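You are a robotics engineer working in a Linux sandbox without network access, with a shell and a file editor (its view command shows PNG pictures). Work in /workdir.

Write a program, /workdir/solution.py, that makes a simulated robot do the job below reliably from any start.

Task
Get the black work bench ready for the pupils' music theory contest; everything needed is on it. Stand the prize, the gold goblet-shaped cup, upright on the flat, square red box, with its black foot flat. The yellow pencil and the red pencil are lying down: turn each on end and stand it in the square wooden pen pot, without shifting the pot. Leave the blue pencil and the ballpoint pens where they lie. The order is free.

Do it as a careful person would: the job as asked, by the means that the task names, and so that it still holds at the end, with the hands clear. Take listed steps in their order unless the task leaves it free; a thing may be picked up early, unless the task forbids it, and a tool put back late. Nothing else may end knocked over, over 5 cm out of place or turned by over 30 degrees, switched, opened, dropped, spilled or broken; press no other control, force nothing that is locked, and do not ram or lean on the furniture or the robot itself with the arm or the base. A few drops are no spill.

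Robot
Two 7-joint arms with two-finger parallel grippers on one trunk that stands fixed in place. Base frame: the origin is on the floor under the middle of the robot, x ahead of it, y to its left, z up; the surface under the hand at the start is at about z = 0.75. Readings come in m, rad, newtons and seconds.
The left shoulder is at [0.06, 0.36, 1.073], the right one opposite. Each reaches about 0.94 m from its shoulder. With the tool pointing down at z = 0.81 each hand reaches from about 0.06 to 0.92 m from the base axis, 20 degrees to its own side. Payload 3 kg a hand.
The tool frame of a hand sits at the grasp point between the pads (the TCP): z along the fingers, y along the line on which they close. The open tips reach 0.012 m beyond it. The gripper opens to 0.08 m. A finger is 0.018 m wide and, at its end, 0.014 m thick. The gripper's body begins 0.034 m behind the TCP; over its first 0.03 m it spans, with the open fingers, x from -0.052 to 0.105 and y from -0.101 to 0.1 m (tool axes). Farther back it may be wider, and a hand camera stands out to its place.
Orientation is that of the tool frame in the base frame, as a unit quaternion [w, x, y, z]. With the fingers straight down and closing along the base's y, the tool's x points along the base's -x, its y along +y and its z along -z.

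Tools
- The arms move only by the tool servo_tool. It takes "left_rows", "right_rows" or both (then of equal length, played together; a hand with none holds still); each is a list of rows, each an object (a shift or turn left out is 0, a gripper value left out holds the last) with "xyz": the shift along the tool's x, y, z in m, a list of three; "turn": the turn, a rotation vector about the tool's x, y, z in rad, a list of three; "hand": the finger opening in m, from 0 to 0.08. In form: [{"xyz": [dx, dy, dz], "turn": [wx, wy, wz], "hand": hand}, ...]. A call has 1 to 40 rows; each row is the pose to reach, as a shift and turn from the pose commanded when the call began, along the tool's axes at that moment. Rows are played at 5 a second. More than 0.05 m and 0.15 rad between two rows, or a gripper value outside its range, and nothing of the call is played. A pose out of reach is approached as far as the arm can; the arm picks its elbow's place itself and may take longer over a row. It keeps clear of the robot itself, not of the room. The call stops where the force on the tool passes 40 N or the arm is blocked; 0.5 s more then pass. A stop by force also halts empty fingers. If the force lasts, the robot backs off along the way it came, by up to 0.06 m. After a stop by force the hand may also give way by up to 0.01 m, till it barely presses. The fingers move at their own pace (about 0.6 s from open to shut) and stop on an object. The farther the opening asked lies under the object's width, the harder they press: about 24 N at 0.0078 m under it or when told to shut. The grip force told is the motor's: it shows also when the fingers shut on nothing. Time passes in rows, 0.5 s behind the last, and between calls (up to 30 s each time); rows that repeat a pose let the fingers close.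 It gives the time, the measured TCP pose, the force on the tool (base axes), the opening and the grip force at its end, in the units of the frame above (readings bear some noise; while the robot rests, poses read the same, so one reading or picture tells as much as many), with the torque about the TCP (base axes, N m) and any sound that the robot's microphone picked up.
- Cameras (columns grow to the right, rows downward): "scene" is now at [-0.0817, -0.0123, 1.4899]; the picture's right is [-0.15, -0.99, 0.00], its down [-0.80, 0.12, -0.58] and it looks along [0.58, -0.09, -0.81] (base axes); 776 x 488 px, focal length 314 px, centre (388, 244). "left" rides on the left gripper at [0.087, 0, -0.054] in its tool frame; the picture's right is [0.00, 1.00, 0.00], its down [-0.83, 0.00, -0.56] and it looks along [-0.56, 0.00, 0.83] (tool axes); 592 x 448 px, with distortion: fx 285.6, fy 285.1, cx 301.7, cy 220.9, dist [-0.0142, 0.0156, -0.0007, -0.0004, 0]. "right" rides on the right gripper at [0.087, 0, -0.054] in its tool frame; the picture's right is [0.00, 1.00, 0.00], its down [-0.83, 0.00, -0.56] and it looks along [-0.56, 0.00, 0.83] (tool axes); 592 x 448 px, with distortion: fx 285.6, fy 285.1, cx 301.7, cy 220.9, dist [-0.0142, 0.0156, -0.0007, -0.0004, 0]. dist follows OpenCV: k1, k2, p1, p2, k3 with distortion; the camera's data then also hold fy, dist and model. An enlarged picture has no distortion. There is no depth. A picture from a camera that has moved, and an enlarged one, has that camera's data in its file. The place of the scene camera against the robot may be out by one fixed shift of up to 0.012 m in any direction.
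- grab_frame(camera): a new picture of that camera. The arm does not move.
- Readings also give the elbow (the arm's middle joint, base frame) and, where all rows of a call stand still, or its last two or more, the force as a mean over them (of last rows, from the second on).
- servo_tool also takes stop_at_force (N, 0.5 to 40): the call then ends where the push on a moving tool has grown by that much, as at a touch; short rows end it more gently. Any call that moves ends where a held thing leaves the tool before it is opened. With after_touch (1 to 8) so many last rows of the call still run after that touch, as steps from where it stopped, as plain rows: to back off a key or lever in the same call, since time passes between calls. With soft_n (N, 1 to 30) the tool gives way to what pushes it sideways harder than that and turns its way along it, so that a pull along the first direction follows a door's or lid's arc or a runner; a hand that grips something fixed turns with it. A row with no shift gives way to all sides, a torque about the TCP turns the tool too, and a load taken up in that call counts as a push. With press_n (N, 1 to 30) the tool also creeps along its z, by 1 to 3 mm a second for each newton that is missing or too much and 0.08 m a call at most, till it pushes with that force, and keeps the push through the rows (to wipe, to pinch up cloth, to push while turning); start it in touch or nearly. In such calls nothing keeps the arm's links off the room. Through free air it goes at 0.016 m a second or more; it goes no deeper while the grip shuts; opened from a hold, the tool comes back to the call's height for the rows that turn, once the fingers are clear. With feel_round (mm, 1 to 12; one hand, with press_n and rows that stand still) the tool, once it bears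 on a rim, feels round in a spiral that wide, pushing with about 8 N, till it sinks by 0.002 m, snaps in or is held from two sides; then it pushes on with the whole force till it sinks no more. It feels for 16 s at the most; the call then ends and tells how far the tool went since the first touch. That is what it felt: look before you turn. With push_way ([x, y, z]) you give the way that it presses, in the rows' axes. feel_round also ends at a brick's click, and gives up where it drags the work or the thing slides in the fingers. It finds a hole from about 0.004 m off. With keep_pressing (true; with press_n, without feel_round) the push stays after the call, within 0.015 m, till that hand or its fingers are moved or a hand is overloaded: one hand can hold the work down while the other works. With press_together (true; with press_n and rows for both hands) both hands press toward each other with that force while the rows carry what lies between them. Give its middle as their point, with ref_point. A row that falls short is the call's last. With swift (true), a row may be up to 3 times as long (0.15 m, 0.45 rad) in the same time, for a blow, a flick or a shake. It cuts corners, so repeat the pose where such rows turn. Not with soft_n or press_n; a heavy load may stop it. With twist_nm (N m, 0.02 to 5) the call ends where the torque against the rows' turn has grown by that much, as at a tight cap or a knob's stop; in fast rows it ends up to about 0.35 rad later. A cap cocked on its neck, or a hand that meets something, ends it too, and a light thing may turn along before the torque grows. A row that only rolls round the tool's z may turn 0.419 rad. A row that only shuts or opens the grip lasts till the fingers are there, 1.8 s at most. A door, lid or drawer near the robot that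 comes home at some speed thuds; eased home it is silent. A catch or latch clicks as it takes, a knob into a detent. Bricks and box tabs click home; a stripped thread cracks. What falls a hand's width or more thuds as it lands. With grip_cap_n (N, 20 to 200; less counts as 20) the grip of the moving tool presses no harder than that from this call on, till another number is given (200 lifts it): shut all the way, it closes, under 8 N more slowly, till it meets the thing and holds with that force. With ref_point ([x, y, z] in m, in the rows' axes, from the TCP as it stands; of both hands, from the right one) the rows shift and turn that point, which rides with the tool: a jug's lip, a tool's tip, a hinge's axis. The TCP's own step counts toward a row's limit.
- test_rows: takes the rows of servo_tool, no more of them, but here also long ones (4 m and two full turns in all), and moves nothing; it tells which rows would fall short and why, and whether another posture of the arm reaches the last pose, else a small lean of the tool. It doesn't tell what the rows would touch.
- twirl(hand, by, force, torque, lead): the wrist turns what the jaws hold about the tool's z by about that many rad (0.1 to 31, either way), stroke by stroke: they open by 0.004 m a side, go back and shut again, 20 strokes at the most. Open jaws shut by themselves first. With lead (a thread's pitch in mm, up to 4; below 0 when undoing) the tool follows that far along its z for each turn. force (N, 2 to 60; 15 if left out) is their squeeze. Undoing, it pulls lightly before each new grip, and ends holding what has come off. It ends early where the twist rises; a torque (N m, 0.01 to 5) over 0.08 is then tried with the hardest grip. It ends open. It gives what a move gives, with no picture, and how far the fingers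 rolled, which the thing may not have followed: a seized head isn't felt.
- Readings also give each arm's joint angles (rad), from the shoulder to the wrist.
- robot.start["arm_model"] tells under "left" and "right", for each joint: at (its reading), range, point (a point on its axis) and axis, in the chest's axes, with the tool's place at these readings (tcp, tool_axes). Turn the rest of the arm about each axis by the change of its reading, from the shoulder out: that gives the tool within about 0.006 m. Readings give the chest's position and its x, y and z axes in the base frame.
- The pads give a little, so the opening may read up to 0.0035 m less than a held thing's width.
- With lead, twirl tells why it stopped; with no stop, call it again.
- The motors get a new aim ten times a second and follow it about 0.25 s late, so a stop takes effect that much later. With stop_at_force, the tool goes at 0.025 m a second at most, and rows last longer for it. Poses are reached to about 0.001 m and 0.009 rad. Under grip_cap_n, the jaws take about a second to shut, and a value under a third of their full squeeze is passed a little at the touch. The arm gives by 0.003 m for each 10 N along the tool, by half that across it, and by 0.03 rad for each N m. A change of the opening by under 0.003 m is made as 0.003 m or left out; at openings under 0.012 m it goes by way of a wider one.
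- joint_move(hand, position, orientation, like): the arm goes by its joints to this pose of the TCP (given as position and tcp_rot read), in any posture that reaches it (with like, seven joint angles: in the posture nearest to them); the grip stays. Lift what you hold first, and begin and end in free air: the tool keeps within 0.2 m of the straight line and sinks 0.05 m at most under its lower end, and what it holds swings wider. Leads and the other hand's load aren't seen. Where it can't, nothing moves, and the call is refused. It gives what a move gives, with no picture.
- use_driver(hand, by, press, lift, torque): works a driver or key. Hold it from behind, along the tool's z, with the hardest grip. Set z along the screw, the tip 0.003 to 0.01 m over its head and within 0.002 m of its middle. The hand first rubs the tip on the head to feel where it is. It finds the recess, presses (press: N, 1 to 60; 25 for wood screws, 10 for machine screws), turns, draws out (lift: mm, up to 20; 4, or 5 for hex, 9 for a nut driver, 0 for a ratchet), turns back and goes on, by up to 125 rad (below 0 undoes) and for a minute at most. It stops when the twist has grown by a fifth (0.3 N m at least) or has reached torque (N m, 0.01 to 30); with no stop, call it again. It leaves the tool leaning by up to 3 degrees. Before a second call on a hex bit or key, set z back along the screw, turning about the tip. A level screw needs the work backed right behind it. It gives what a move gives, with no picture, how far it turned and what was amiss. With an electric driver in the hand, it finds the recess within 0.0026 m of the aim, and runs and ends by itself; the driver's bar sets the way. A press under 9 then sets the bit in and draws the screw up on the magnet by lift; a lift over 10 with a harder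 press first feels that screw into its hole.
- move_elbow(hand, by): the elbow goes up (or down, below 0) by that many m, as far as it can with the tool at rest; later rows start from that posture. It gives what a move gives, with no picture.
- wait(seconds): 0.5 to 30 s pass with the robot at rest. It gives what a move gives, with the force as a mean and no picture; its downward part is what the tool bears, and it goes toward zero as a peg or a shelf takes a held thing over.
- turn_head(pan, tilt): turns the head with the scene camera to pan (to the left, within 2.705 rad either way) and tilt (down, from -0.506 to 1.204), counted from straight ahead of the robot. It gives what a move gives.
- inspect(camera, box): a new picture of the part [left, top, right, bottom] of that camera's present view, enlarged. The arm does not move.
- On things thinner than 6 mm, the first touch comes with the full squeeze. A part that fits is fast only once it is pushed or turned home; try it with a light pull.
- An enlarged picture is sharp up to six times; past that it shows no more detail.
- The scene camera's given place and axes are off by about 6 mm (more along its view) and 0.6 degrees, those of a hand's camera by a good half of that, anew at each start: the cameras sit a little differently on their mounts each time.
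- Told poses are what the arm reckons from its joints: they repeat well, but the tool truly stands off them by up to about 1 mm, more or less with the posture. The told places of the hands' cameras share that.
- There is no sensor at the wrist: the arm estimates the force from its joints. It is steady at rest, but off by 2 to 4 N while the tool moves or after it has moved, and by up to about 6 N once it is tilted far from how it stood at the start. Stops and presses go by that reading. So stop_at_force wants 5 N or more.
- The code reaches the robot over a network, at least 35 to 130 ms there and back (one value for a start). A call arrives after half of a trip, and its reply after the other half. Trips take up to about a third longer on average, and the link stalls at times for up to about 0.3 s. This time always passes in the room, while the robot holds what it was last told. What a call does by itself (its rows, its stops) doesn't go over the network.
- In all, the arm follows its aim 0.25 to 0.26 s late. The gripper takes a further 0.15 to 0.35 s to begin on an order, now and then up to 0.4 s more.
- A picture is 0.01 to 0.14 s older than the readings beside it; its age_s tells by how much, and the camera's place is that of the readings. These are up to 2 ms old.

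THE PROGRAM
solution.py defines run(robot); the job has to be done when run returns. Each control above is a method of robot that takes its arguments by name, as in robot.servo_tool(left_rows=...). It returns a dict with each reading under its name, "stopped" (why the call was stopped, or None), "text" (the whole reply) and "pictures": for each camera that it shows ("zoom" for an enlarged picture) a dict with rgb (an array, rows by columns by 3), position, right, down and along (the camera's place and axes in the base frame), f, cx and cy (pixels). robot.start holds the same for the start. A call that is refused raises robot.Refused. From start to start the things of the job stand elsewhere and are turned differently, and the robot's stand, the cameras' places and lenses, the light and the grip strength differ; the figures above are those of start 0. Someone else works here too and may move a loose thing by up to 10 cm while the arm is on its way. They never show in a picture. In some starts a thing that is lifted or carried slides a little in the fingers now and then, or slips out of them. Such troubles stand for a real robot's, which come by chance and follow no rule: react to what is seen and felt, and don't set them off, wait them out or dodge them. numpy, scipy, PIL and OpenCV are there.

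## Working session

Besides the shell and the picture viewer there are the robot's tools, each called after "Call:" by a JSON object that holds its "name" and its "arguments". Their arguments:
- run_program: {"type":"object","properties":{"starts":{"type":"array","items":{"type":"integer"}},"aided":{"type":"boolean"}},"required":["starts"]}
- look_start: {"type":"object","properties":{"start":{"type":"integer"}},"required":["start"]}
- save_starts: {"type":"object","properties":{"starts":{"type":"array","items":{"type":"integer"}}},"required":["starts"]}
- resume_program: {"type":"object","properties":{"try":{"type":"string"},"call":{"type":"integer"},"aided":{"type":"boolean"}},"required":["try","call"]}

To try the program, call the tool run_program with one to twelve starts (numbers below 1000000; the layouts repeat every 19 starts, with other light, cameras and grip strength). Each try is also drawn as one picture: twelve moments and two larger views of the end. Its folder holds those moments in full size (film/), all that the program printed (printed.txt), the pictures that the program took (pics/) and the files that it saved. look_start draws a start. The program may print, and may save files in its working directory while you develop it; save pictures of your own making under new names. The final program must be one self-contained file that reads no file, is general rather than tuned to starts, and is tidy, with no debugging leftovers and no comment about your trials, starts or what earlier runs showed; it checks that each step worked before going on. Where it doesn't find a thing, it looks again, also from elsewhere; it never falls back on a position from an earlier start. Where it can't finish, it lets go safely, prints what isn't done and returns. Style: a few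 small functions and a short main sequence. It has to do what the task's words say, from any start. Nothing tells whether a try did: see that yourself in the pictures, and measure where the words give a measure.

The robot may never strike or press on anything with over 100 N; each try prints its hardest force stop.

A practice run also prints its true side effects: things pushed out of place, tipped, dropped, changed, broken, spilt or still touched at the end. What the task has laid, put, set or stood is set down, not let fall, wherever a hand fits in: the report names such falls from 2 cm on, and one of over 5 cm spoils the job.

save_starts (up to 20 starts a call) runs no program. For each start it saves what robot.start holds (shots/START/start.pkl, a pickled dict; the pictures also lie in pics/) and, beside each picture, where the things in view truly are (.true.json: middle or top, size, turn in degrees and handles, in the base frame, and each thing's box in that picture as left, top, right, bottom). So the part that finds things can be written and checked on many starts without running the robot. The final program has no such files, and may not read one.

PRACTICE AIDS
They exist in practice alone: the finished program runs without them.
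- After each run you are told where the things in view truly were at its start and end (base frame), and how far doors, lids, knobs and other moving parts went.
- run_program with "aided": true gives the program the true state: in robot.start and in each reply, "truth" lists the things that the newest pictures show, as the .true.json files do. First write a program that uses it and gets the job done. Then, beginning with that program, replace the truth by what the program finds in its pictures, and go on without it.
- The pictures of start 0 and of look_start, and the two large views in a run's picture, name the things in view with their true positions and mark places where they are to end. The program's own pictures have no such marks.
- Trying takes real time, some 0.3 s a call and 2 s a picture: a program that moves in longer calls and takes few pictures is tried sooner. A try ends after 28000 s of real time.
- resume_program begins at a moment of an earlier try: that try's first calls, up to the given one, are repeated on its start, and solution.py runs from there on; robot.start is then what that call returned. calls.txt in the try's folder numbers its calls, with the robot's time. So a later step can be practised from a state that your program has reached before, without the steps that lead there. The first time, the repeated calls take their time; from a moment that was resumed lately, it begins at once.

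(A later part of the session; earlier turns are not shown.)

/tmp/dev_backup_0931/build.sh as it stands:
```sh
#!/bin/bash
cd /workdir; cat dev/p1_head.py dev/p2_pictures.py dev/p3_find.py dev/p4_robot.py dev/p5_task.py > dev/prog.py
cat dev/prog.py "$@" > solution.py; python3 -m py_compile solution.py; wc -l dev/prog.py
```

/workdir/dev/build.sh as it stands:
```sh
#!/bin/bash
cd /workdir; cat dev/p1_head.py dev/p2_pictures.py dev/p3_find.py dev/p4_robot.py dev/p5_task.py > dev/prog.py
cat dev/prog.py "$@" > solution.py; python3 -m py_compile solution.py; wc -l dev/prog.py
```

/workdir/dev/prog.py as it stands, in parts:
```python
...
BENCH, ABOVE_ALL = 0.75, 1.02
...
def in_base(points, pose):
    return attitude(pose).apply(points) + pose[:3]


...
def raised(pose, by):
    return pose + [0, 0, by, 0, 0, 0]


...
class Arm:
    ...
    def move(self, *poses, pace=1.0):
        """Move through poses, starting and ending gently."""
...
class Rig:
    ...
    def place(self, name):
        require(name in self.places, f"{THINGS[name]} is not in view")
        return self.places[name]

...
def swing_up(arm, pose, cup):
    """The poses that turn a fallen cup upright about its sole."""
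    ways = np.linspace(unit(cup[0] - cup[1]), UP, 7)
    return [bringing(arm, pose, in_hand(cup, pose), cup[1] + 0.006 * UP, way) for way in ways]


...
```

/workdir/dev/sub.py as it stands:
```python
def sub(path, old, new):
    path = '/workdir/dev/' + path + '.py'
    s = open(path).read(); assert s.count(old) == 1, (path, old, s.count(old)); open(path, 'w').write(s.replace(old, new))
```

```bash
cd /workdir/dev; cat sub.py; echo ------; cat wrap.py; echo ------; cat only_cup.py; echo ------; cat topple.py; echo ------; cat stem.py; echo ------; cat show.sh cuplog.sh; ls ../runs | tail -30
```

```text
def sub(path, old, new):
    path = '/workdir/dev/' + path + '.py'
    s = open(path).read(); assert s.count(old) == 1, (path, old, s.count(old)); open(path, 'w').write(s.replace(old, new))
------


# ======================= development wrapper =======================
import pickle as _pk, time as _time, traceback as _tb
_log = open('log.txt', 'w')
_pics = []; _now = [0.0]
np.set_printoptions(precision=4, suppress=True, linewidth=220)
def _L(*a):
    _log.write(' '.join(map(str, a)) + '\n'); _log.flush()
_print = print
def print(*a):
    _print('%.0fs' % _now[0], *[str(x)[:110] for x in a]); _L('PRINT', *a)
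class _Proxy:
    def __init__(s, robot): s._r = robot; s.start = robot.start; s.Refused = robot.Refused; s.n = 0
    def __getattr__(s, name):
        def call(**kw):
            try: r = getattr(s._r, name)(**kw)
            except s.Refused as e:
                _L('REFUSED', name, str(e)[:200]); raise
            s.n += 1; _now[0] = r.get('t', _now[0])
            th = r.get('truth') or []
            th = [t for t in th if 'centre' in t and t['name'] in ('pencil', 'cup trophy', 'medal box', 'pen pot')]
            if name == 'inspect':
                p = dict(r['pictures']['zoom']); p.update(cam=kw['camera'], truth=th, n=s.n)
                p['png'] = cv2.imencode('.png', p.pop('rgb'))[1]; _pics.append(p)
            elif name == 'test_rows':
                _L(s.n, 'test', len(kw.get('left_rows', [])), r['text'][:170].replace('\n', ' ') if 'fall short' in r['text'] else 'ok')
            else:
                for side in ('left', 'right'):
                    if side + '_rows' in kw or kw.get('hand') == side:
                        a = Arm(s, side); a.reading = r; p = a.pose
                        _L(s.n, '%.1f' % r['t'], side[0], len(kw.get(side + '_rows', [])), p[:3], np.round(p[3:], 1), 'F', r[side + '_force'], 'w', r[side + '_grip_width'],
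                           r[side + '_finger_force'], 'q', np.round(r[side + '_joint angles'], 2), 'E', np.round(r[side + '_elbow'], 2), kw.get('stop_at_force', ''), (r['stopped'] or '')[:110],
                           [l for l in r['text'].split('\n') if 'heard' in l or 'short' in l] or '')
            return r
        return call
_View0 = View.__init__
def _vinit(s, camera, picture, error):
    _View0(s, camera, picture, error); s.idx = len(_pics) - 1
View.__init__ = _vinit
_shown = shown; _fits = []
def shown(fits, views=2):
    _fits.append(fits); return _shown(fits, views)
_find = find
def find(name, views, last=None, held=False):
    _fits.clear(); t0 = _time.process_time(); thing = _find(name, views, last, held); dt = _time.process_time() - t0
    f = '/'.join('%d' % (100 * f) for f in _fits[-1]) if _fits else ''
    if thing is None:
        _L('     see', views[-1].idx, name, 'NONE', f); return None
    key = {'pot': 'pen pot', 'box': 'medal box', 'cup': 'cup trophy'}.get(name, 'pencil')
    th = [t for v in views[-3:] for t in _pics[v.idx]['truth'] if t['name'] == key]
    if thing.ndim == 2: c = thing.mean(0); ex = 'lean %.0f hd %.0f' % (lean(thing), np.degrees(np.arctan2(*(thing[0] - thing[1])[1::-1])))
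    else: c = thing[:3] + [0, 0, 0.045 if key == 'pen pot' else 0.017]; ex = 'yaw %.1f' % np.degrees(thing[5])
    e = ''
    if th:
        t = min(th, key=lambda t: np.linalg.norm(c - t['centre']))
        e = 'ERR %s %d/%d' % (np.round((c - t['centre']) * 1000), t['yaw'], t['tilt'])
    _L('     see', views[-1].idx, name, c, ex, f, e, '%.1fs' % dt)
    return thing
_cal = calibrate; _errs = []
def calibrate(views):
    e = _cal(views); _errs.append((len(_pics), e)); _L('CAL', {c: np.round(x * 1000).astype(int).tolist() for c, x in e.items()}); return e
_run = run
def run(robot):
    t0 = _time.process_time(); px = _Proxy(robot)
    if 'left' not in (robot.start.get('pictures') or {}):
        px.start = dict(robot.wait(seconds=0.5)); px.start['pictures'] = {c: robot.grab_frame(camera=c)['pictures'][c] for c in ('scene', 'left', 'right')}
        _a0 = Arm.__init__
        def _ainit(s, r, side):
            _a0(s, r, side); s.posture = [0.117, 0.061, 0.079, 2.025, -0.005, 1.058, 0.197] if side == 'left' else [0.127, -0.29, 0.136, 2.429, 0.047, 1.0, 0.232]
        Arm.__init__ = _ainit
    try:
        _run(px)
    except Exception:
        _L(_tb.format_exc()); raise
    finally:
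        _pk.dump((_pics, _errs), open('p.pkl', 'wb')); _L('cpu', _time.process_time() - t0, 'calls', px.n, 'pics', len(_pics))
------

del JOBS['red'], JOBS['yellow']
ATTEMPTS = 4
------

# ---- stress test: tip the cup over once, to exercise the recovery
_fetch = fetch_cup; _topple = [1]; _first = []
def fetch_cup(rig, arm):
    _fetch(rig, arm)
    if _topple[0]:
        _topple[0] -= 1
        seed = int(abs(rig.robot.start['pictures']['scene']['f']) * 1e4 + rig.robot.start['pictures']['left']['cx'] * 1e3)
        rng = np.random.default_rng(seed); sole = in_base(arm.load_ends, arm.pose)[1]
        for _ in range(99):
            a = rng.uniform(0, 2 * np.pi)
            if sole[0] + 0.17 * np.cos(a) > rig.place('pot')[0] - 0.2: break
        if distance(rig.place('box')[:2], np.array([0.483, -0.27])) < 0.005: a = np.radians(96); _first.append(UP)
        way = unit(UP + 0.45 * np.array([np.cos(a), np.sin(a), 0]))
        swing = (np.degrees(a) + 90) % 180 - 90
        arm.move(bringing(arm, arm.pose, arm.load_ends, np.r_[sole[:2], BENCH + 0.022], way, swing), pace=0.6)
        _L('TOPPLE', round(np.degrees(a))); arm.fingers(OPEN)
        raise Retry('toppled toward %d' % np.degrees(a))
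------

# ---- stress test: pretend that the bowl is hemmed in where it first lies
_gof = grasp_on_fallen; _first = []
def grasp_on_fallen(rig, arm, cup, bowl):
    if not _first: _first.append(cup[0])
    if bowl and distance(cup[0], _first[0]) < 0.045 and rig.attempts['cup'] == 2: return None
    return _gof(rig, arm, cup, bowl)
------
#!/bin/bash
# show.sh RUN FROM TO : condensed log
sed -n "$2,$3p" /workdir/runs/$1/log.txt | sed -E 's/ q \[[^]]*\]//; s/ E \[[^]]*\]//; s/ +/ /g; s/\[ /[/g; s/ \]/]/g; s/stopped in row/row/; s/the force on the tool changed.*/TOUCH/; s/; the commanded pose.*//; s/0\.([0-9]{3})[0-9]/.\1/g' | cut -c1-170
#!/bin/bash
n=$(grep -n "PRINT" /workdir/runs/$1/log.txt | head -1 | cut -d: -f1)
/workdir/dev/show.sh $1 $n 900 | grep -v "see .* \(yellow\|red\|pot\|box\)\|^[0-9]* [0-9.]* l \|CAL\|1\.[01][0-9]*\] \[.* w 0\?.0[78]\| test " | sed -E 's/^[0-9]+ [0-9.]+ r //; s/\(right hand\)//; s/While placing //' | cut -c1-130
043_start90009
043_start90010
044_start90001
044_start90007
045_start90011
045_start90012
045_start90013
045_start90014
045_start90015
045_start90016
045_start90017
045_start90018
045_start90019
045_start90020
046_start90011
047_start90018
048_start90018
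049_start90018
050_start90018
051_start90011
052_start0
052_start1
052_start2
052_start3
053_start90011
054_start4
054_start5
054_start8
055_start8
055_start9
```

```bash
cd /workdir; diff dev/final_d.py dev/prog.py | head -400; df -h /workdir | tail -1
```

```text
17a18
> FOREARM = np.array([0.4, 0.4, 1.25])  # about where the left one begins, with the hand down at the bench
19c20
< CUP_H, CUP_R, FOOT_R = 0.2, 0.036, 0.044
---
> CUP_H, CUP_R, FOOT_W, FOOT_R = 0.2, 0.036, 0.062, 0.044
22,24c23,24
< PAINT, CONE = 0.14, 0.02  # a pencil's painted length and its bare tip
< OPEN, CUP_GRIP = 0.08, 0.061
< PENCIL_LOOSE, PENCIL_OPENING, PENCIL_RELEASE = 0.012, 0.02, 0.036
---
> PENCIL_W, PAINT, CONE = 0.007, 0.14, 0.02  # a pencil's width, its painted length and its bare tip
> OPEN, PENCIL_LOOSE, PENCIL_OPENING, PENCIL_RELEASE = 0.08, 0.012, 0.02, 0.036
127a128,133
> @cache
> def wrist_shape():
>     """The drum of the last joint but one, with x toward the forearm."""
>     return rings(*product([0.052], np.arange(-0.13, 0.06, 0.008)))[:, [0, 2, 1]] + [0.088, 0, -0.207]
> 
> 
237c243
< def matches(views):
---
> def matches(views, step):
239,240c245,246
<     plane = bench_grid(0.001, 0.008)
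<     bare = cv2.dilate(np.uint8(cluttered(views, plane)), np.ones((41, 41))) == 0
---
>     plane = bench_grid(step, 0.008)
>     bare = cv2.dilate(np.uint8(cluttered(views, plane)), np.ones((round(0.041 / step),) * 2)) == 0
248c254
<         points = [plane[0, 0] + 0.001 * cells[good, 0] @ np.eye(2, 3) for cells in (here, there)]
---
>         points = [plane[0, 0] + step * cells[good, 0] @ np.eye(2, 3) for cells in (here, there)]
259,261c265,266
<     """The mounting error of each camera: the one that makes the rays of matched details meet."""
<     pairs, cameras = list(matches(views)), sorted({view.camera for view in views})
<     usual = np.array([0.004, 0.004, 0.008, 0.008, 0.008, 0.008])
---
>     """The mounting error of each camera: the one that makes the rays of coarse, then of fine details meet."""
>     cameras, usual = sorted({view.camera for view in views}), np.array([0.004, 0.004, 0.008, 0.008, 0.008, 0.008])
263c268
<     def misfit(x, scale):
---
>     def misfit(x, pairs, scale):
270,271c275,276
<     for scale in (0.003, 0.0006):
<         x = least_squares(misfit, x, args=[scale], ftol=1e-5).x
---
>     for step, scale in ((0.003, 0.003), (0.001, 0.0006)):
>         x = least_squares(misfit, x, args=[list(matches(views, step)), scale], ftol=1e-5).x
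334c339,340
<         cover = np.nansum([view.sample(colour, points) for view in views], (0, 2))
---
>         samples = np.hstack([view.sample(colour, points) for view in views])
>         cover = np.nansum(samples, 1) / (np.isfinite(samples).sum(1) + len(inside))
342c348
<         return outline_fits([main], body, views, colour, 0.02).sum()
---
>         return np.sort(outline_fits([main], body, views, colour, 0.02))[-3:].sum()
360a367,368
>         if alike(body, last, 0.008, 0.2) and shown(1.4 * fits, views=1):
>             return (body + last) / 2 if shown(fits) else last
362,363c370
<             steadied = (body + last) / 2 if shown(fits) else last
<             return steadied if alike(body, last, 0.008, 0.2) else body
---
>             return body
378c385,386
<         body, fits = search("cup", views, upright, SLIDING, near=last[0])
---
>         as_before = (upright, SLIDING) if lean(last) < 10 else ([(last[0, 2] - BENCH, body_along(last)[3:])], FREE)
>         body, fits = search("cup", views, *as_before, near=last[0])
385c393
<     if fits.sum() < 0.8 * other_fits.sum():
---
>     if np.linalg.norm(fits) < 0.8 * np.linalg.norm(other_fits) and ends(other)[:, 2].min() > BENCH - 0.01:
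538a547,552
>     def bulk(self, pose, opening):
>         """The empty hand at a pose, with the wrist, which stands out toward the forearm and bulges to its right."""
>         toward = heading(in_hand(FOREARM * [1, self.sign, 1], pose))
>         wrist = Rot.from_rotvec(toward * UP, degrees=True).apply(wrist_shape())
>         return in_base(np.vstack([hand_shape(opening), wrist]), pose)
> 
566,567c580,581
<     def grasp(self, name, ends):
<         opening, self.widths = (CUP_GRIP, (CUP_GRIP + 0.003, 0.076)) if name == "cup" else (0.0, (0.003, 0.011))
---
>     def grasp(self, name, ends, width):
>         opening = max(0.0, width - 0.011)
568a583
>         self.widths = opening + 0.003, width + 0.004
580a596,598
>     def withdraw(self):
>         self.move(np.r_[in_base(-0.06 * UP, self.pose), self.pose[3:]], pace=0.45)
> 
674c692
<             for number in range(len(VIEWPOINTS)):
---
>             for number in range(len(VIEWPOINTS) - 1):
677a696,697
>             arm.park()
>             views.append(self.view(arm.side))
702,703c722,723
< def grasp_along(arm, relief, ends, inset, slant, side):
<     """The pose that takes a long thing near its first end, slanting out over that end and kept above the relief.
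---
> def grasp_along(arm, ends, inset, slant, side):
>     """The pose that takes a long thing some way from its first end, slanting out over that end.
705c725
<     With side 1 the hand's camera is beyond that end, with -1 over the thing."""
---
>     With side 1 the hand's camera is toward that end, with -1 toward the other."""
707,711c727
<     rotation = attitude([0, 0, 0, heading(side * way), side * slant, 0])
<     pose = arm.pose_of(ends[0] + inset * way, rotation)
<     hand = in_base(np.vstack([hand_shape(0), hand_shape(PENCIL_OPENING)]), pose)
<     bed = pose[2] - 0.0035 if lean(ends) > 70 and pose[2] > BENCH + 0.009 else BENCH
<     return raised(pose, max(0, (np.maximum(relief.under(hand, 0.002) + 1e-4, bed) - hand[:, 2]).max()))
---
>     return arm.pose_of(ends[0] + inset * way, attitude([0, 0, 0, heading(side * way), side * slant, 0]))
728,729c744,749
< def take_cup(rig, arm):
<     """Grasp the cup's bowl from above."""
---
> def on_box(rig, arm, pose, ends):
>     return bringing(arm, pose, ends, rig.place("box")[:3] + BOX_H * UP, UP)
> 
> 
> def take_cup(rig, arm, planned, width=2 * CUP_R):
>     """Grasp the cup as planned, following it where new looks show it elsewhere."""
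731,732c751,754
<         require(lean(rig.place("cup")) < 10, "the cup is not upright")
<         return np.r_[rig.place("cup")[0] - 0.024 * UP, 0, 0, 0]
---
>         rim, sole = rig.place("cup")
>         pose = bringing(arm, planned, ends, sole, rim - sole)
>         require(distance(pose[3:], planned[3:]) < 10, "the planned grasp no longer fits the cup")
>         return pose
734c756
<     first = grasp()
---
>     ends = in_hand(rig.place("cup"), planned)
736c758
<     arm.travel(raised(first, 0.075))
---
>     arm.travel(raised(planned, 0.075))
738c760
<     arm.move(raised(grasp(), 0.075), raised(grasp(), 0.045))
---
>     arm.carry(raised(grasp(), 0.075), rig.relief(but="cup"))
742c764
<     arm.grasp("cup", rig.place("cup"))
---
>     arm.grasp("cup", rig.place("cup"), width)
745,748c767,783
< def place_cup(rig, name):
<     """Carry the cup low to the box, line its foot up, and set it down by touch."""
<     def on_box():
<         return bringing(arm, arm.pose, arm.load_ends, rig.place("box")[:3] + BOX_H * UP, UP)
---
> def swing_up(arm, pose, cup):
>     """The poses that turn a fallen cup upright about its sole."""
>     ways = np.linspace(unit(cup[0] - cup[1]), UP, 7)
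>     return [bringing(arm, pose, in_hand(cup, pose), cup[1] + 0.006 * UP, way) for way in ways]
> 
> 
> def grasp_on_fallen(rig, arm, cup, bowl):
>     """A grasp on a fallen cup's foot, or one on its bowl that can stand it on the box; None if there is none."""
>     inset, angles = (0.012, (45, 60, 75)) if bowl else (CUP_H - 0.017, [90])
>     tall = rig.relief(but="cup", over=LOW)
>     for angle, side in product(angles, (-1, 1)):
>         pose = raised(grasp_along(arm, cup, inset, lean(cup) - angle, side), 0.006)
>         then = [*swing_up(arm, pose, cup), on_box(rig, arm, pose, in_hand(cup, pose))] if bowl else []
>         room = min(tall.room(arm.bulk(step, OPEN)) for step in (pose, *then))
>         if room >= 0.004 and arm.reaches(raised(pose, 0.25), pose, *then):
>             return pose
>     return None
750,754c785,815
<     arm = rig.right
<     take_cup(rig, arm)
<     way = on_box()[:2] - arm.pose[:2]
<     beside_box = np.r_[arm.pose[:2] + way * max(0, 1 - 0.125 / np.hypot(*way)), on_box()[2] + 0.017, arm.pose[3:]]
<     arm.carry(raised(beside_box, -BOX_H), rig.relief(but=name))
---
> 
> def free_cup(rig, arm):
>     """Take a fallen cup by its foot, and lay it down nearby where its bowl can be grasped."""
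>     cup, relief = rig.place("cup"), rig.relief(but="cup")
>     way, grasp = unit((cup[0] - cup[1]) * [1, 1, 0]), grasp_on_fallen(rig, arm, cup, bowl=False)
>     require(grasp is not None, "no grasp on the fallen cup has room and is in reach")
>     for shift in sorted(lattice((0, -0.2), (0.2, 0.2), 0.02), key=np.linalg.norm):
>         laid = np.r_[cup[1, :2] + shift, BENCH + FOOT_W / 2] + np.outer([CUP_H, 0], way)
>         if relief.room(solid("cup", laid)) >= 0.008 and grasp_on_fallen(rig, arm, laid, bowl=True) is not None:
>             take_cup(rig, arm, grasp, FOOT_W)
>             arm.picked_at = bringing(arm, arm.pose, arm.load_ends, laid[1], way)
>             arm.put_back(relief)
>             return
> 
> 
> def right_cup(rig, arm):
>     """Take a fallen cup by its bowl, and turn it upright."""
>     grasp = grasp_on_fallen(rig, arm, rig.place("cup"), bowl=True)
>     if grasp is None:
>         free_cup(rig, arm)
>         raise Cramped("no grasp on the fallen cup's bowl had room and was in reach")
>     take_cup(rig, arm, grasp)
>     arm.move(*swing_up(arm, arm.pose, rig.place("cup")), pace=0.5)
> 
> 
> def fetch_cup(rig, arm):
>     """Take the standing cup's bowl from above, carry it low, and lift it beside the box."""
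>     take_cup(rig, arm, np.r_[rig.place("cup")[0] - 0.024 * UP, 0, 0, 0])
>     *way, rise = (on_box(rig, arm, arm.pose, arm.load_ends) - arm.pose)[:3]
>     beside_box = arm.pose + np.r_[np.multiply(way, max(0, 1 - 0.125 / np.hypot(*way))), rise + 0.017, 0, 0, 0]
>     arm.carry(raised(beside_box, -BOX_H), rig.relief(but="cup"))
755a817,822
> 
> 
> def place_cup(rig, name):
>     """Bring the cup over the box, line its foot up, and set it down by touch."""
>     arm = rig.right
>     (fetch_cup if lean(rig.place(name)) < 10 else right_cup)(rig, arm)
757c824
<     goal = rig.line_up(arm, "box", on_box, 0.017)
---
>     goal = rig.line_up(arm, "box", lambda: on_box(rig, arm, arm.pose, arm.load_ends), 0.017)
760c827
<     arm.move(raised(arm.pose, 0.05), pace=0.4)
---
>     arm.withdraw()
792a860,867
> def grasp_on_pencil(arm, relief, ends, *style):
>     """A grasp along a pencil, kept above the relief and above what the pencil lies on."""
>     pose = grasp_along(arm, ends, *style)
>     hand = in_base(np.vstack([hand_shape(0), hand_shape(PENCIL_OPENING)]), pose)
>     bed = pose[2] - 0.0035 if lean(ends) > 70 and pose[2] > BENCH + 0.009 else BENCH
>     return raised(pose, max(0, (np.maximum(relief.under(hand, 0.002) + 1e-4, bed) - hand[:, 2]).max()))
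> 
> 
795c870
<     shape, insets, slants = hand_shape(PENCIL_OPENING), (0.012, 0.004, 0.026, 0.04), (15, 24, 8, -10, -35, 35, 45)
---
>     insets, slants = (0.012, 0.004, 0.026, 0.04), (15, 24, 8, -10, -35, 35, 45)
797,798c872,873
<         pose, (inset, slant, side) = grasp_along(arm, tall, ends, *style), style
<         angle, hand = lean(ends) - slant, in_base(shape, pose)
---
>         pose, (inset, slant, side) = grasp_on_pencil(arm, tall, ends, *style), style
>         angle, hand = lean(ends) - slant, arm.bulk(pose, PENCIL_OPENING)
800c875,876
<         if in_pads and angle < 85 and lean(ends) < 100 and (inset + CONE) * np.cos(np.radians(angle)) < 0.028:
---
>         room = in_pads and tall.room(hand)
>         if room and angle < 85 and lean(ends) < 100 and (inset + CONE) * np.cos(np.radians(angle)) < 0.028:
802c878
<                    - 3000 * min(relief.room(hand), 0.004) - 500 * min(tall.room(hand), 0.012)), (ends, *style)
---
>                    - 3000 * min(relief.room(hand), 0.004) - 500 * min(room, 0.012)), (ends, *style)
809c885
<         pose = grasp_along(arm, tall, ends, *style)
---
>         pose = grasp_on_pencil(arm, tall, ends, *style)
822c898
<     grasp = grasp_along(arm, rig.relief(but=name, over=LOW), ends, *style)
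---
>     grasp = grasp_on_pencil(arm, rig.relief(but=name, over=LOW), ends, *style)
829c905
<         grasp, before = grasp_along(arm, rig.relief(but=name, over=LOW), ends, *style), grasp
---
>         grasp, before = grasp_on_pencil(arm, rig.relief(but=name, over=LOW), ends, *style), grasp
833c909
<     arm.grasp(name, ends)
---
>     arm.grasp(name, ends, PENCIL_W)
899c975
<     arm.move(arm.pose + np.r_[attitude(arm.pose).apply(-0.06 * UP), 0, 0, 0], pace=0.5)
---
>     arm.withdraw()
904c980
< JOBS = {"cup": (place_cup, cup_stands), "yellow": (stand_pencil, pencil_stands), "red": (stand_pencil, pencil_stands)}
---
> JOBS = {"cup": (place_cup, cup_stands), "red": (stand_pencil, pencil_stands), "yellow": (stand_pencil, pencil_stands)}
935c1011
<         attempt(rig, min(todo, key=rig.attempts.get))
---
>         attempt(rig, min(todo, key=lambda name: rig.attempts[name] // 3))
/dev/vda        252G  3.4G   78G   5% /
```

```bash
cd /workdir/dev; python3 - <<'E'
from sub import sub
sub('p5_task', '''    arm.move(*swing_up(arm, arm.pose, rig.place("cup")), pace=0.5)
''', '''    arm.move(*swing_up(arm, arm.pose, rig.place("cup")), pace=0.5)
    arm.picked_at = raised(arm.pose, BENCH - in_base(arm.load_ends, arm.pose)[1, 2])
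''')
sub('p5_task', "for angle, side in product(angles, (-1, 1)):", "for side, angle in product((-1, 1), angles):")
sub('p1_head', "0.2, 0.036, 0.062, 0.044", "0.2, 0.036, 0.066, 0.044")
E
cd ..; dev/build.sh dev/wrap.py dev/topple.py
```

```text
1014 dev/prog.py
```

Call:
{"name": "run_program", "arguments": {"starts": [9,10], "aided": true}}

```text
start 9: the program ran to its end; ended at 279 s after 168 calls; force stops 0; side effects: none; picture: runs/056_start9/film.png
truly, at the start (base frame, m): cup trophy middle [0.447, 0.113, 0.85], turned 156.0 degrees; medal box middle [0.5, -0.151, 0.767], turned -124.0 degrees; pencil middle [0.76, 0.252, 0.754], turned -6.0 degrees; pencil middle [0.76, 0.217, 0.754], turned -2.0 degrees; pen pot middle [0.59, 0.13, 0.795], turned 0.0 degrees; battery tester test key middle [0.713, -0.12, 0.774], slid to -0.0 (shut 0.0, open 0.003); air conditioner remote battery cover middle [0.704, 0.04, 0.78], turned to 0.0 degrees (shut 0.0, open 115.0); battery tester middle [0.748, -0.12, 0.761], turned -90.0 degrees; air conditioner remote timer key middle [0.752, 0.024, 0.774], slid to -0.0 (shut 0.0, open 0.003); air conditioner remote swing key middle [0.776, 0.024, 0.774], slid to -0.0 (shut 0.0, open 0.003); pencil middle [0.76, 0.182, 0.754], turned 2.0 degrees; air conditioner remote cooler key middle [0.752, 0.056, 0.774], slid to -0.0 (shut 0.0, open 0.003); mobile phone home key middle [0.716, -0.257, 0.759], slid to -0.0 (shut 0.0, open 0.001); air conditioner remote warmer key middle [0.776, 0.056, 0.774], slid to -0.0 (shut 0.0, open 0.003); air conditioner remote mode key middle [0.8, 0.024, 0.774], slid to -0.0 (shut 0.0, open 0.003); air conditioner remote middle [0.77, 0.04, 0.761], turned -90.0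 degrees
truly, at the end (base frame, m): cup trophy middle [0.496, -0.149, 0.885], turned 146.0 degrees; medal box middle [0.5, -0.151, 0.767], turned -124.0 degrees; pencil middle [0.557, 0.163, 0.835], turned -55.0 degrees; pencil middle [0.623, 0.163, 0.835], turned -129.0 degrees; label printer power key middle [0.724, -0.394, 0.776], slid to -0.0 (shut 0.0, open 0.003); label printer letter z key middle [0.749, -0.392, 0.776], slid to -0.0 (shut 0.0, open 0.003); label printer letter x key middle [0.749, -0.409, 0.776], slid to -0.0 (shut 0.0, open 0.003); label printer clear key middle [0.724, -0.44, 0.776], slid to -0.0 (shut 0.0, open 0.003); label printer letter a key middle [0.767, -0.387, 0.776], slid to -0.0 (shut 0.0, open 0.003); label printer letter c key middle [0.749, -0.426, 0.776], slid to -0.0 (shut 0.0, open 0.003); label printer letter s key middle [0.767, -0.404, 0.776], slid to -0.0 (shut 0.0, open 0.003); label printer letter v key middle [0.749, -0.443, 0.776], slid to -0.0 (shut 0.0, open 0.003); label printer letter d key middle [0.767, -0.421, 0.776], slid to -0.0 (shut 0.0, open 0.003); label printer letter q key middle [0.785, -0.382, 0.776], slid to -0.0 (shut 0.0, open 0.003); label printer letter w key middle [0.785, -0.399, 0.776], slid to -0.0 (shut 0.0, open 0.003); label printer letter f key middle [0.767, -0.438, 0.776], slid to -0.0 (shut 0.0, open 0.003)
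truly, parts that move: battery tester test key slides from 0 (shut) to 3 (open) mm: -0 at the start, -0 to -0 on the way, -0 at the end; air conditioner remote battery cover turns from 0 (shut) to 115 (open) degrees: 0 at the start, 0 to 0 on the way, 0 at the end; air conditioner remote timer key slides from 0 (shut) to 3 (open) mm: -0 at the start, -0 to -0 on the way, -0 at the end; air conditioner remote swing key slides from 0 (shut) to 3 (open) mm: -0 at the start, -0 to -0 on the way, -0 at the end; air conditioner remote cooler key slides from 0 (shut) to 3 (open) mm: -0 at the start, -0 to -0 on the way, -0 at the end; mobile phone home key slides from 0 (shut) to 1 (open) mm: -0 at the start, -0 to -0 on the way, -0 at the end; air conditioner remote warmer key slides from 0 (shut) to 3 (open) mm: -0 at the start, -0 to -0 on the way, -0 at the end; air conditioner remote mode key slides from 0 (shut) to 3 (open) mm: -0 at the start, -0 to -0 on the way, -0 at the end
74s While placing the cup: toppled toward 349
279s All in place.

start 10: the program ran to its end; ended at 868 s after 491 calls; force stops 0; side effects: trophy tipped; trophy on the floor; picture: runs/056_start10/film.png
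truly, at the start (base frame, m): cup trophy middle [0.533, 0.126, 0.85], turned -44.0 degrees; medal box middle [0.556, -0.116, 0.767], turned -71.0 degrees; pencil middle [0.81, 0.252, 0.754], turned -6.0 degrees; pencil middle [0.81, 0.217, 0.754], turned -2.0 degrees; battery tester test key middle [0.763, -0.12, 0.774], slid to -0.0 (shut 0.0, open 0.003); pen pot middle [0.64, 0.13, 0.795], turned 0.0 degrees; air conditioner remote battery cover middle [0.754, 0.04, 0.78], turned to 0.0 degrees (shut 0.0, open 115.0); battery tester middle [0.798, -0.12, 0.761], turned -90.0 degrees; mobile phone home key middle [0.766, -0.257, 0.759], slid to -0.0 (shut 0.0, open 0.001); battery tester bay spring middle [0.83, -0.095, 0.768], slid to -0.0 (shut 0.0, open 0.003); air conditioner remote timer key middle [0.802, 0.024, 0.774], slid to -0.0 (shut 0.0, open 0.003); air conditioner remote cooler key middle [0.802, 0.056, 0.774], slid to -0.0 (shut 0.0, open 0.003); air conditioner remote swing key middle [0.826, 0.024, 0.774], slid to -0.0 (shut 0.0, open 0.003); air conditioner remote middle [0.82, 0.04, 0.761], turned -90.0 degrees; air conditioner remote warmer key middle [0.826, 0.056, 0.774], slid to -0.0 (shut 0.0, open 0.003); mobile phone middle [0.83, -0.25, 0.754], turned -84.0 degrees
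truly, at the end (base frame, m): cup trophy middle [0.595, 0.259, 0.034], turned -1.0 degrees; medal box middle [0.564, -0.123, 0.767], turned -67.0 degrees; pencil middle [0.673, 0.163, 0.835], turned -126.0 degrees; pencil middle [0.607, 0.163, 0.835], turned -58.0 degrees; label printer power key middle [0.774, -0.394, 0.776], slid to -0.0 (shut 0.0, open 0.003); label printer clear key middle [0.774, -0.44, 0.776], slid to -0.0 (shut 0.0, open 0.003); label printer letter z key middle [0.799, -0.392, 0.776], slid to -0.0 (shut 0.0, open 0.003); label printer letter x key middle [0.799, -0.409, 0.776], slid to -0.0 (shut 0.0, open 0.003); label printer letter c key middle [0.799, -0.426, 0.776], slid to -0.0 (shut 0.0, open 0.003); label printer letter a key middle [0.817, -0.387, 0.776], slid to -0.0 (shut 0.0, open 0.003); label printer letter v key middle [0.799, -0.443, 0.776], slid to -0.0 (shut 0.0, open 0.003); label printer letter s key middle [0.817, -0.404, 0.776], slid to -0.0 (shut 0.0, open 0.003); label printer letter d key middle [0.817, -0.421, 0.776], slid to -0.0 (shut 0.0, open 0.003); label printer letter b key middle [0.799, -0.46, 0.776], slid to -0.0 (shut 0.0, open 0.003); label printer letter f key middle [0.817, -0.438, 0.776], slid to -0.0 (shut 0.0, open 0.003); label printer letter q key middle [0.835, -0.382, 0.776], slid to -0.0 (shut 0.0, open 0.003)
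truly, parts that move: battery tester test key slides from 0 (shut) to 3 (open) mm: -0 at the start, -0 to -0 on the way, -0 at the end; air conditioner remote battery cover turns from 0 (shut) to 115 (open) degrees: 0 at the start, 0 to 0 on the way, 0 at the end; mobile phone home key slides from 0 (shut) to 1 (open) mm: -0 at the start, -0 to -0 on the way, -0 at the end; battery tester bay spring slides from 0 (shut) to 3 (open) mm: -0 at the start, -0 to -0 on the way, -0 at the end; air conditioner remote timer key slides from 0 (shut) to 3 (open) mm: -0 at the start, -0 to -0 on the way, -0 at the end; air conditioner remote cooler key slides from 0 (shut) to 3 (open) mm: -0 at the start, -0 to -0 on the way, -0 at the end; air conditioner remote swing key slides from 0 (shut) to 3 (open) mm: -0 at the start, -0 to -0 on the way, -0 at the end; air conditioner remote warmer key slides from 0 (shut) to 3 (open) mm: -0 at the start, -0 to -0 on the way, -0 at the end
76s While placing the cup: toppled toward 265
113s While placing the cup: the cup is not in view
154s While placing the cup: the cup is not in view
221s While placing the red pencil: the planned grasp no longer fits the red pencil
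317s While placing the red pencil: something is in the way of the left hand
411s While placing the red pencil: something is in the way of the left hand
521s While placing the cup: the cup is not in view
556s While placing the cup: the cup is not in view
597s While placing the cup: the cup is not in view
708s While placing the cup: the cup is not in view
743s While placing the cup: the cup is not in view
784s While placing the cup: the cup is not in view
826s While placing the cup: the cup is not in view
868s Not in place: the cup
```

```bash
cd /workdir; grep -n PRINT runs/056_start10/log.txt; a=$(grep -n PRINT runs/056_start10/log.txt | sed -n 3p | cut -d: -f1); b=$(grep -n PRINT runs/056_start10/log.txt | sed -n 7p | cut -d: -f1); dev/show.sh 056_start10 $a $b | grep -v " test \|see .* \(box\|cup\)\|1\.[01][0-9]*\] \[.* w 0\?.0[78]" | cut -c1-150
```

```text
36:PRINT While placing the cup: toppled toward 265
56:PRINT While placing the cup: the cup is not in view
75:PRINT While placing the cup: the cup is not in view
106:PRINT While placing the red pencil: the planned grasp no longer fits the red pencil
159:PRINT While placing the red pencil: something is in the way of the left hand
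209:PRINT While placing the red pencil: something is in the way of the left hand
267:PRINT While placing the cup: the cup is not in view
286:PRINT While placing the cup: the cup is not in view
305:PRINT While placing the cup: the cup is not in view
372:PRINT While placing the cup: the cup is not in view
392:PRINT While placing the cup: the cup is not in view
411:PRINT While placing the cup: the cup is not in view
431:PRINT While placing the cup: the cup is not in view
451:PRINT Not in place: the cup
PRINT While placing the cup: the cup is not in view
CAL {'left': [2, 2, -8, 2, -4, 0], 'right': [0, -1, 6, 5, 1, 8], 'scene': [-6, -1, 6, 1, 3, -4]}
 see 41 pot [.640 .129 0.795] yaw 0.3 82/63/65/49/84/44/28/57/83 0.2s
 see 41 yellow [.821 .252 .753] lean 90 hd -6 131/163/142/161/158/0/150/132/160 ERR [11. 0. -0.] -6/30 1.1s
 see 41 red [.820 .218 .753] lean 90 hd -2 149/165/141/166/167/0/145/140/161 ERR [11. 1. -0.] -2/30 1.5s
109 209.1 l 2 [.659 .360 1.1299] [-90.3 5.1 -0.2] F [1.2, 3.9, 2.2] w .020 0.1 
110 213.5 l 19 [.763 .221 .903] [-2.2 15.2 0.2] F [2.0, 2.3, 1.8] w .020 0.1 
 see 44 red [.820 .217 .754] lean 90 hd -2 168/169/154 ERR [11. 1. 0.] -2/30 0.3s
 see 44 pot [.640 .128 0.795] yaw 0.7 72/0/64 ERR [0. -2. 0.] 0/0 0.1s
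114 215.7 l 3 [.763 .220 .903] [-2.2 15.2 0.2] F [2.2, 2.7, 1.9] w .020 0.2 
115 221.2 l 22 [.762 .219 .803] [-2.2 14.6 -0.3] F [3.7, 2.9, 1.2] w .020 0.1 7 
 see 47 red [.848 0.205 .754] lean 89 hd -3 39/173/156 ERR [10. 1. 0.] -3/30 0.3s
 see 47 pot [0.64 .128 0.795] yaw 0.9 74/0/68 ERR [-0. -2. 0.] 0/0 0.1s
PRINT While placing the red pencil: the planned grasp no longer fits the red pencil
119 225.3 l 13 [.761 .219 1.1203] [-2.2 14.6 -0.4] F [3.4, 1.6, 0.7] w .020 0.0 
120 228.6 l 0 [.660 .359 1.1297] [-90. 4.9 0.] F [1.6, 3.9, -0.1] w .020 0.1 
123 235.7 l 15 [0.52 .150 1.1307] [0.2 5.2 -0.4] F [1.9, 1.7, -1.5] w .020 0.0 
125 239.5 l 15 [.679 .159 1.0997] [-80.4 -30.4 -0.2] F [1.2, 2.6, 2.6] w .020 0.1 
127 243.3 l 15 [.760 .140 1.1198] [-164.8 -30.3 0.1] F [2.8, -0.5, 2.0] w .020 0.1 
129 246.0 l 0 [.660 .359 1.1296] [-89.9 5.1 0.1] F [4.0, 1.2, 0.2] w .020 0.0 
CAL {'left': [2, 2, -8, 2, -4, 0], 'right': [0, -1, 6, 5, 2, 8], 'scene': [-6, -1, 5, 1, 3, -4]}
 see 56 pot [.639 .128 0.795] yaw 0.9 83/61/45/47/79/42/26/59/84 0.2s
 see 56 yellow [.821 .252 0.754] lean 90 hd -6 128/163/145/151/153/0/152/130/161 ERR [11. 0. 0.] -6/30 1.1s
 see 56 red [.848 .204 0.754] lean 90 hd -3 143/169/154/165/166/0/157/146/162 ERR [10. 1. 0.] -3/30 1.7s
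152 274.4 l 2 [.660 .359 1.1298] [-90. 5.1 0.2] F [3.1, 3.4, 0.6] w .020 0.1 
153 278.8 l 19 [.788 .208 .902] [-3. 14.8 0.2] F [2.5, 0.5, -0.5] w .020 0.1 
 see 59 red [.848 .204 .754] lean 90 hd -3 166/168/155 ERR [11. 1. 1.] -3/30 0.3s
 see 59 pot [.639 .127 0.795] yaw 0.7 73/0/63 ERR [-0. -2. 0.] 0/0 0.1s
157 280.9 l 3 [.790 .207 .903] [-2.4 14.8 0.1] F [2.3, 2.5, 0.0] w .020 0.1 
158 286.5 l 22 [.791 0.207 0.804] [-2.8 15.2 -0.2] F [3.0, 4.1, 1.6] w .020 0.0 7 
 see 62 red [.848 .205 .754] lean 89 hd -3 65/174/105 ERR [11. 1. 0.] -3/30 0.3s
 see 62 pot [.639 .127 0.795] yaw 0.6 76/0/60 ERR [-0. -2. 0.] 0/0 0.1s
162 288.6 l 3 [0.791 .208 .803] [-2.8 15.2 -0.2] F [2.3, 3.1, 1.5] w .020 0.0 
163 291.2 l 10 [.791 .208 .770] [-2.9 14.9 0.3] F [2.4, 2.4, 1.3] w .020 0.1 7 row 9 (left hand): TOUCH
164 292.6 l 4 [.790 .208 .770] [-3.4 14.8 -0.] F [2.7, 2.9, 1.3] w .020 0.1 7 row 4 (left hand): TOUCH
165 293.6 l 2 [.790 .208 .770] [-3.4 14.9 -0.] F [2.9, 2.8, 1.3] w .020 0.0 
166 297.0 l 14 [.792 .208 1.1196] [-3.4 14.8 -0.] F [4.7, 3.1, 0.6] w .020 0.2 
167 300.1 l 0 [.659 .360 1.1305] [-89.9 5.2 -0.2] F [3.1, 0.6, 2.1] w .020 0.1 
168 301.4 l 3 [.659 0.359 1.1294] [-89.9 4.6 0.2] F [3.5, 2.2, 0.8] w .020 0.2 
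 see 65 red [.848 .205 .753] lean 90 hd -3 161/162/156 ERR [11. 1. -0.] -3/30 0.3s
 see 65 pot [.639 .127 0.795] yaw 0.6 76/49/63 ERR [-0. -2. 0.] 0/0 0.1s
173 304.3 l 2 [.659 .358 1.1295] [-89.9 4.7 0.3] F [3.5, 2.4, 0.8] w 0.0 31.2 
174 308.9 l 16 [.783 .198 .831] [-93.1 22. -0.2] F [1.6, 2.4, -1.2] w 0.0 31.6 
175 314.3 l 24 [.785 .198 .765] [-92.7 22. -0.1] F [2.8, 0.7, 2.2] w 0.0 30.9 7 
176 316.7 l 9 [.786 .219 .766] [-92.7 22. -0.1] F [5.0, 1.8, -0.6] w 0.0 31.4 7 
PRINT While placing the red pencil: something is in the way of the left hand
177 321.1 l 14 [.785 .220 1.1187] [-92.6 22. 0.] F [3.4, 2.7, 0.5] w 0.0 31.1 
178 323.0 l 0 [.659 .360 1.1299] [-89.9 5.1 0.1] F [2.1, 2.9, 1.2] w 0.0 30.9 
181 330.2 l 15 [.519 .150 1.1296] [0. 5.2 0.] F [4.5, 4.6, 1.5] w 0.0 30.8 
183 334.1 l 15 [.680 .159 1.0994] [-80.1 -30. -0.3] F [2.4, 2.3, 0.1] w 0.0 31.1 
185 337.9 l 15 [.759 .139 1.1198] [-165.1 -30.1 -0.3] F [3.6, 1.5, 1.2] w 0.0 31.2 
187 340.6 l 0 [.660 .359 1.1298] [-90.1 4.9 -0.1] F [0.9, 2.2, 2.4] w 0.0 30.6 
CAL {'left': [2, 2, -8, 2, -4, -1], 'right': [0, -1, 6, 5, 2, 8], 'scene': [-7, 0, 6, 1, 2, -4]}
 see 74 pot [.640 .128 0.795] yaw 0.0 79/69/27/58/77/44/33/58/78 0.2s
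 see 74 yellow [.821 .252 .754] lean 89 hd -6 132/163/144/157/150/0/152/131/162 ERR [12. 0. 0.] -6/30 1.1s
 see 74 red [.849 .219 0.754] lean 90 hd -10 145/169/159/167/166/0/168/155/163 ERR [10. -1. 0.] -10/30 1.6s
207 368.0 l 2 [.660 .359 1.1298] [-90.1 5. 0.] F [1.8, 2.1, 0.5] w 0.02 0.1 
208 372.2 l 18 [0.792 .230 0.904] [-9.8 15. 0.1] F [3.5, 2.0, 4.0] w 0.02 0.1 
 see 77 red [.849 0.219 .754] lean 90 hd -10 166/168/158 ERR [11. -1. 0.] -10/30 0.2s
 see 77 pot [.640 .128 0.795] yaw 0.3 76/0/62 ERR [0. -2. 0.] 0/0 0.1s
212 374.3 l 3 [.792 .229 .904] [-9.8 15. 0.1] F [3.6, 2.7, 4.1] w 0.02 0.2 
213 380.0 l 23 [.792 .228 .803] [-9.9 15.1 -0.4] F [3.0, 2.0, 1.0] w 0.02 0.1 7 
 see 80 red [.850 .219 .754] lean 89 hd -10 63/170/124 ERR [12. -1. 0.] -10/30 0.3s
 see 80 pot [.640 0.128 0.795] yaw 0.6 75/0/62 ERR [0. -2. 0.] 0/0 0.1s
217 382.2 l 3 [.794 .228 .803] [-9.8 15. 0.1] F [4.5, 2.8, 0.4] w 0.02 0.0 
218 384.8 l 10 [.793 .229 .770] [-10.4 14.9 0.2] F [4.3, 3.2, 1.6] w 0.02 0.2 7 row 10 (left hand): TOUCH
219 386.1 l 4 [.793 .229 .770] [-10.4 15. 0.3] F [2.7, 3.3, 1.7] w 0.02 0.0 7 row 3 (left hand): TOUCH
220 387.1 l 2 [.793 .229 .770] [-9.8 15.1 0.] F [2.6, 3.6, 3.5] w 0.02 0.1 
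221 390.5 l 14 [.793 .230 1.1197] [-10. 15.1 -0.1] F [2.9, 3.0, 0.8] w 0.02 0.0 
222 393.4 l 0 [.659 .360 1.1299] [-90.3 5.2 -0.2] F [3.3, 3.4, -0.1] w 0.02 0.1 
223 394.6 l 3 [.661 .359 1.1303] [-89.6 4.6 -0.1] F [3.4, 3.3, -0.5] w 0.02 0.0 
 see 83 red [.849 .219 .753] lean 90 hd -10 161/166/159 ERR [11. -0. -0.] -10/30 0.2s
 see 83 pot [.640 .127 0.795] yaw 0.6 77/50/63 ERR [0. -2. 0.] 0/0 0.1s
228 397.3 l 2 [.661 .359 1.1303] [-89.6 4.8 -0.1] F [3.5, 3.2, -0.6] w 0.0 33.6 
229 403.4 l 27 [.789 .238 .830] [79.6 22.1 -0.1] F [2.1, 2.2, -0.5] w 0.0 34.2 
230 408.8 l 24 [.790 .239 .765] [80.1 22.1 -0.] F [1.0, 1.8, 3.5] w 0.0 33.8 7 
231 411.2 l 9 [.786 .219 .765] [80.1 22.1 -0.] F [3.2, 3.2, 2.0] w 0.0 34.2 7 
PRINT While placing the red pencil: something is in the way of the left hand
232 414.6 l 14 [.786 .220 1.1205] [80.5 22. -0.2] F [3.1, 2.3, 0.3] w 0.0 33.3 
233 419.6 l 0 [.660 .360 1.1296] [-89.9 4.9 -0.2] F [2.5, 3.7, -1.4] w 0.0 34.2 
234 420.8 l 3 [.659 .359 1.1308] [-89.9 4.9 0.3] F [1.9, 1.7, 0.9] w 0.0 33.7 
237 427.9 l 15 [.519 .150 1.1308] [0.1 5.3 -0.1] F [3.8, 2.1, 2.4] w 0.0 33.8 
239 431.7 l 15 [.680 .159 1.0985] [-80.5 -30.2 -0.6] F [2.0, 2.5, 1.2] w 0.0 33.9 
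241 435.5 l 15 [.759 .140 1.1206] [-164.8 -30.2 0.3] F [1.9, 1.4, -1.0] w 0.0 33.6 
243 438.2 l 0 [.660 .360 1.1295] [-90.2 5.3 0.1] F [1.8, 2.4, 0.8] w 0.0 34.0 
244 439.4 l 3 [.660 .360 1.1302] [-89.6 4.7 -0.] F [2.5, 1.3, -0.9] w 0.0 34.2 
CAL {'left': [2, 2, -8, 2, -4, -1], 'right': [0, -1, 6, 5, 2, 8], 'scene': [-6, -1, 5, 1, 3, -4]}
 see 92 pot [.640 .128 0.795] yaw 0.1 77/67/28/50/78/43/36/58/77 0.2s
 see 92 yellow [.821 .252 0.754] lean 90 hd -6 130/163/145/159/155/0/153/130/159 ERR [10. 0. -0.] -6/30 1.1s
 see 92 red [.848 .205 0.754] lean 90 hd -4 148/166/157/163/167/0/159/155/163 ERR [10. 1. 0.] -3/30 1.9s
259 468.0 l 2 [.659 .359 1.1306] [-89.6 4.7 -0.] F [3.5, 2.2, 2.2] w 0.02 0.1 
260 472.4 l 19 [.762 .257 0.903] [-6.1 14.9 0.2] F [4.0, 0.9, 2.4] w 0.02 0.2 
 see 95 yellow [.821 .252 .754] lean 89 hd -6 162/167/138 ERR [11. 0. 1.] -6/30 0.3s
 see 95 pot [.640 0.128 0.795] yaw 0.3 75/1/62 ERR [0. -2. 0.] 0/0 0.1s
264 474.6 l 3 [.764 .258 .903] [-6.1 14.9 -0.4] F [1.3, 1.6, 1.9] w 0.02 0.0 
265 480.1 l 22 [.763 .258 0.804] [-6. 15. 0.2] F [1.8, 2.7, 3.5] w 0.02 0.0 7 
 see 98 yellow [.820 .252 .754] lean 89 hd -6 59/170/114 ERR [10. 0. 1.] -6/30 0.3s
 see 98 pot [.640 .128 0.795] yaw 0.4 82/0/67 ERR [0. -2. 0.] 0/0 0.1s
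269 483.9 l 11 [.763 .257 0.764] [-6. 15. -0.2] F [2.8, 1.5, 1.9] w 0.02 0.1 7 
270 485.3 l 2 [.763 0.258 .763] [-6. 14.9 -0.3] F [2.8, 1.6, 1.9] w .006 44.2 
272 486.9 l 4 [.763 .258 .799] [-6. 14.9 -0.3] F [3.5, 0.5, 0.7] w .006 44.1 
273 492.4 l 24 [.667 0.171 1.0165] [108.3 -77.9 3.5] F [3.5, 1.6, -2.7] w .006 43.8 
 see 101 yellow [.668 .157 .959] lean 5 hd 53 150/132/140 ERR [0. 1. -10.] -122/91 0.3s
 see 101 pot [.640 0.128 0.795] yaw 0.3 74/14/66 ERR [1. -2. 0.] 0/0 0.1s
278 494.7 l 3 [.669 .170 .999] [105.4 -77.6 3.3] F [2.9, 1.2, -2.8] w .006 43.6 
279 499.8 l 21 [.669 0.171 .909] [105.1 -77.1 3.1] F [3.4, 1.5, 0.8] w .006 44.5 7 
280 504.0 l 36 [.670 .171 .881] [105.2 -77.2 3.1] F [1.7, 2.3, -0.7] w .006 44.0 7 row 18 (left hand): TOUCH
281 505.2 l 17 [0.67 .170 .881] [105.2 -77.2 3.2] F [2.2, 2.8, -1.2] w .006 43.9 7 row 3 (left hand): TOUCH
282 506.4 l 2 [.669 .170 .881] [104.6 -77.1 3.2] F [1.6, 2.5, -2.8] w .011 0.0 
283 507.9 l 2 [.669 .170 .881] [104.6 -77.1 3.2] F [1.6, 2.4, -2.8] w .035 0.0 
284 510.0 l 7 [.655 .227 .894] [104.6 -77.1 3.2] F [4.0, 0.8, -2.2] w .035 0.0 
285 512.6 l 10 [.655 .227 1.1204] [104.7 -77.2 3.1] F [2.7, 1.5, -2.2] w .035 0.0 
286 516.6 l 0 [.660 0.36 1.1303] [-89.9 5.2 0.2] F [4.6, 1.4, 1.2] w .035 0.1 
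287 517.8 l 3 [.660 .360 1.1295] [-89.8 4.7 -0.3] F [3.2, 0.6, 0.4] w .035 0.1 
 see 104 pot [.639 .127 0.795] yaw 1.2 66/38/55 0.1s
 see 104 yellow [0.672 .162 .828] lean 9 hd 57 137/93/112 ERR [-1. -1. -7.] -126/91 0.3s
 see 104 red [.848 0.206 .753] lean 90 hd -4 119/163/156 ERR [10. 1. -0.] -3/30 0.4s
PRINT While placing the cup: the cup is not in view
```

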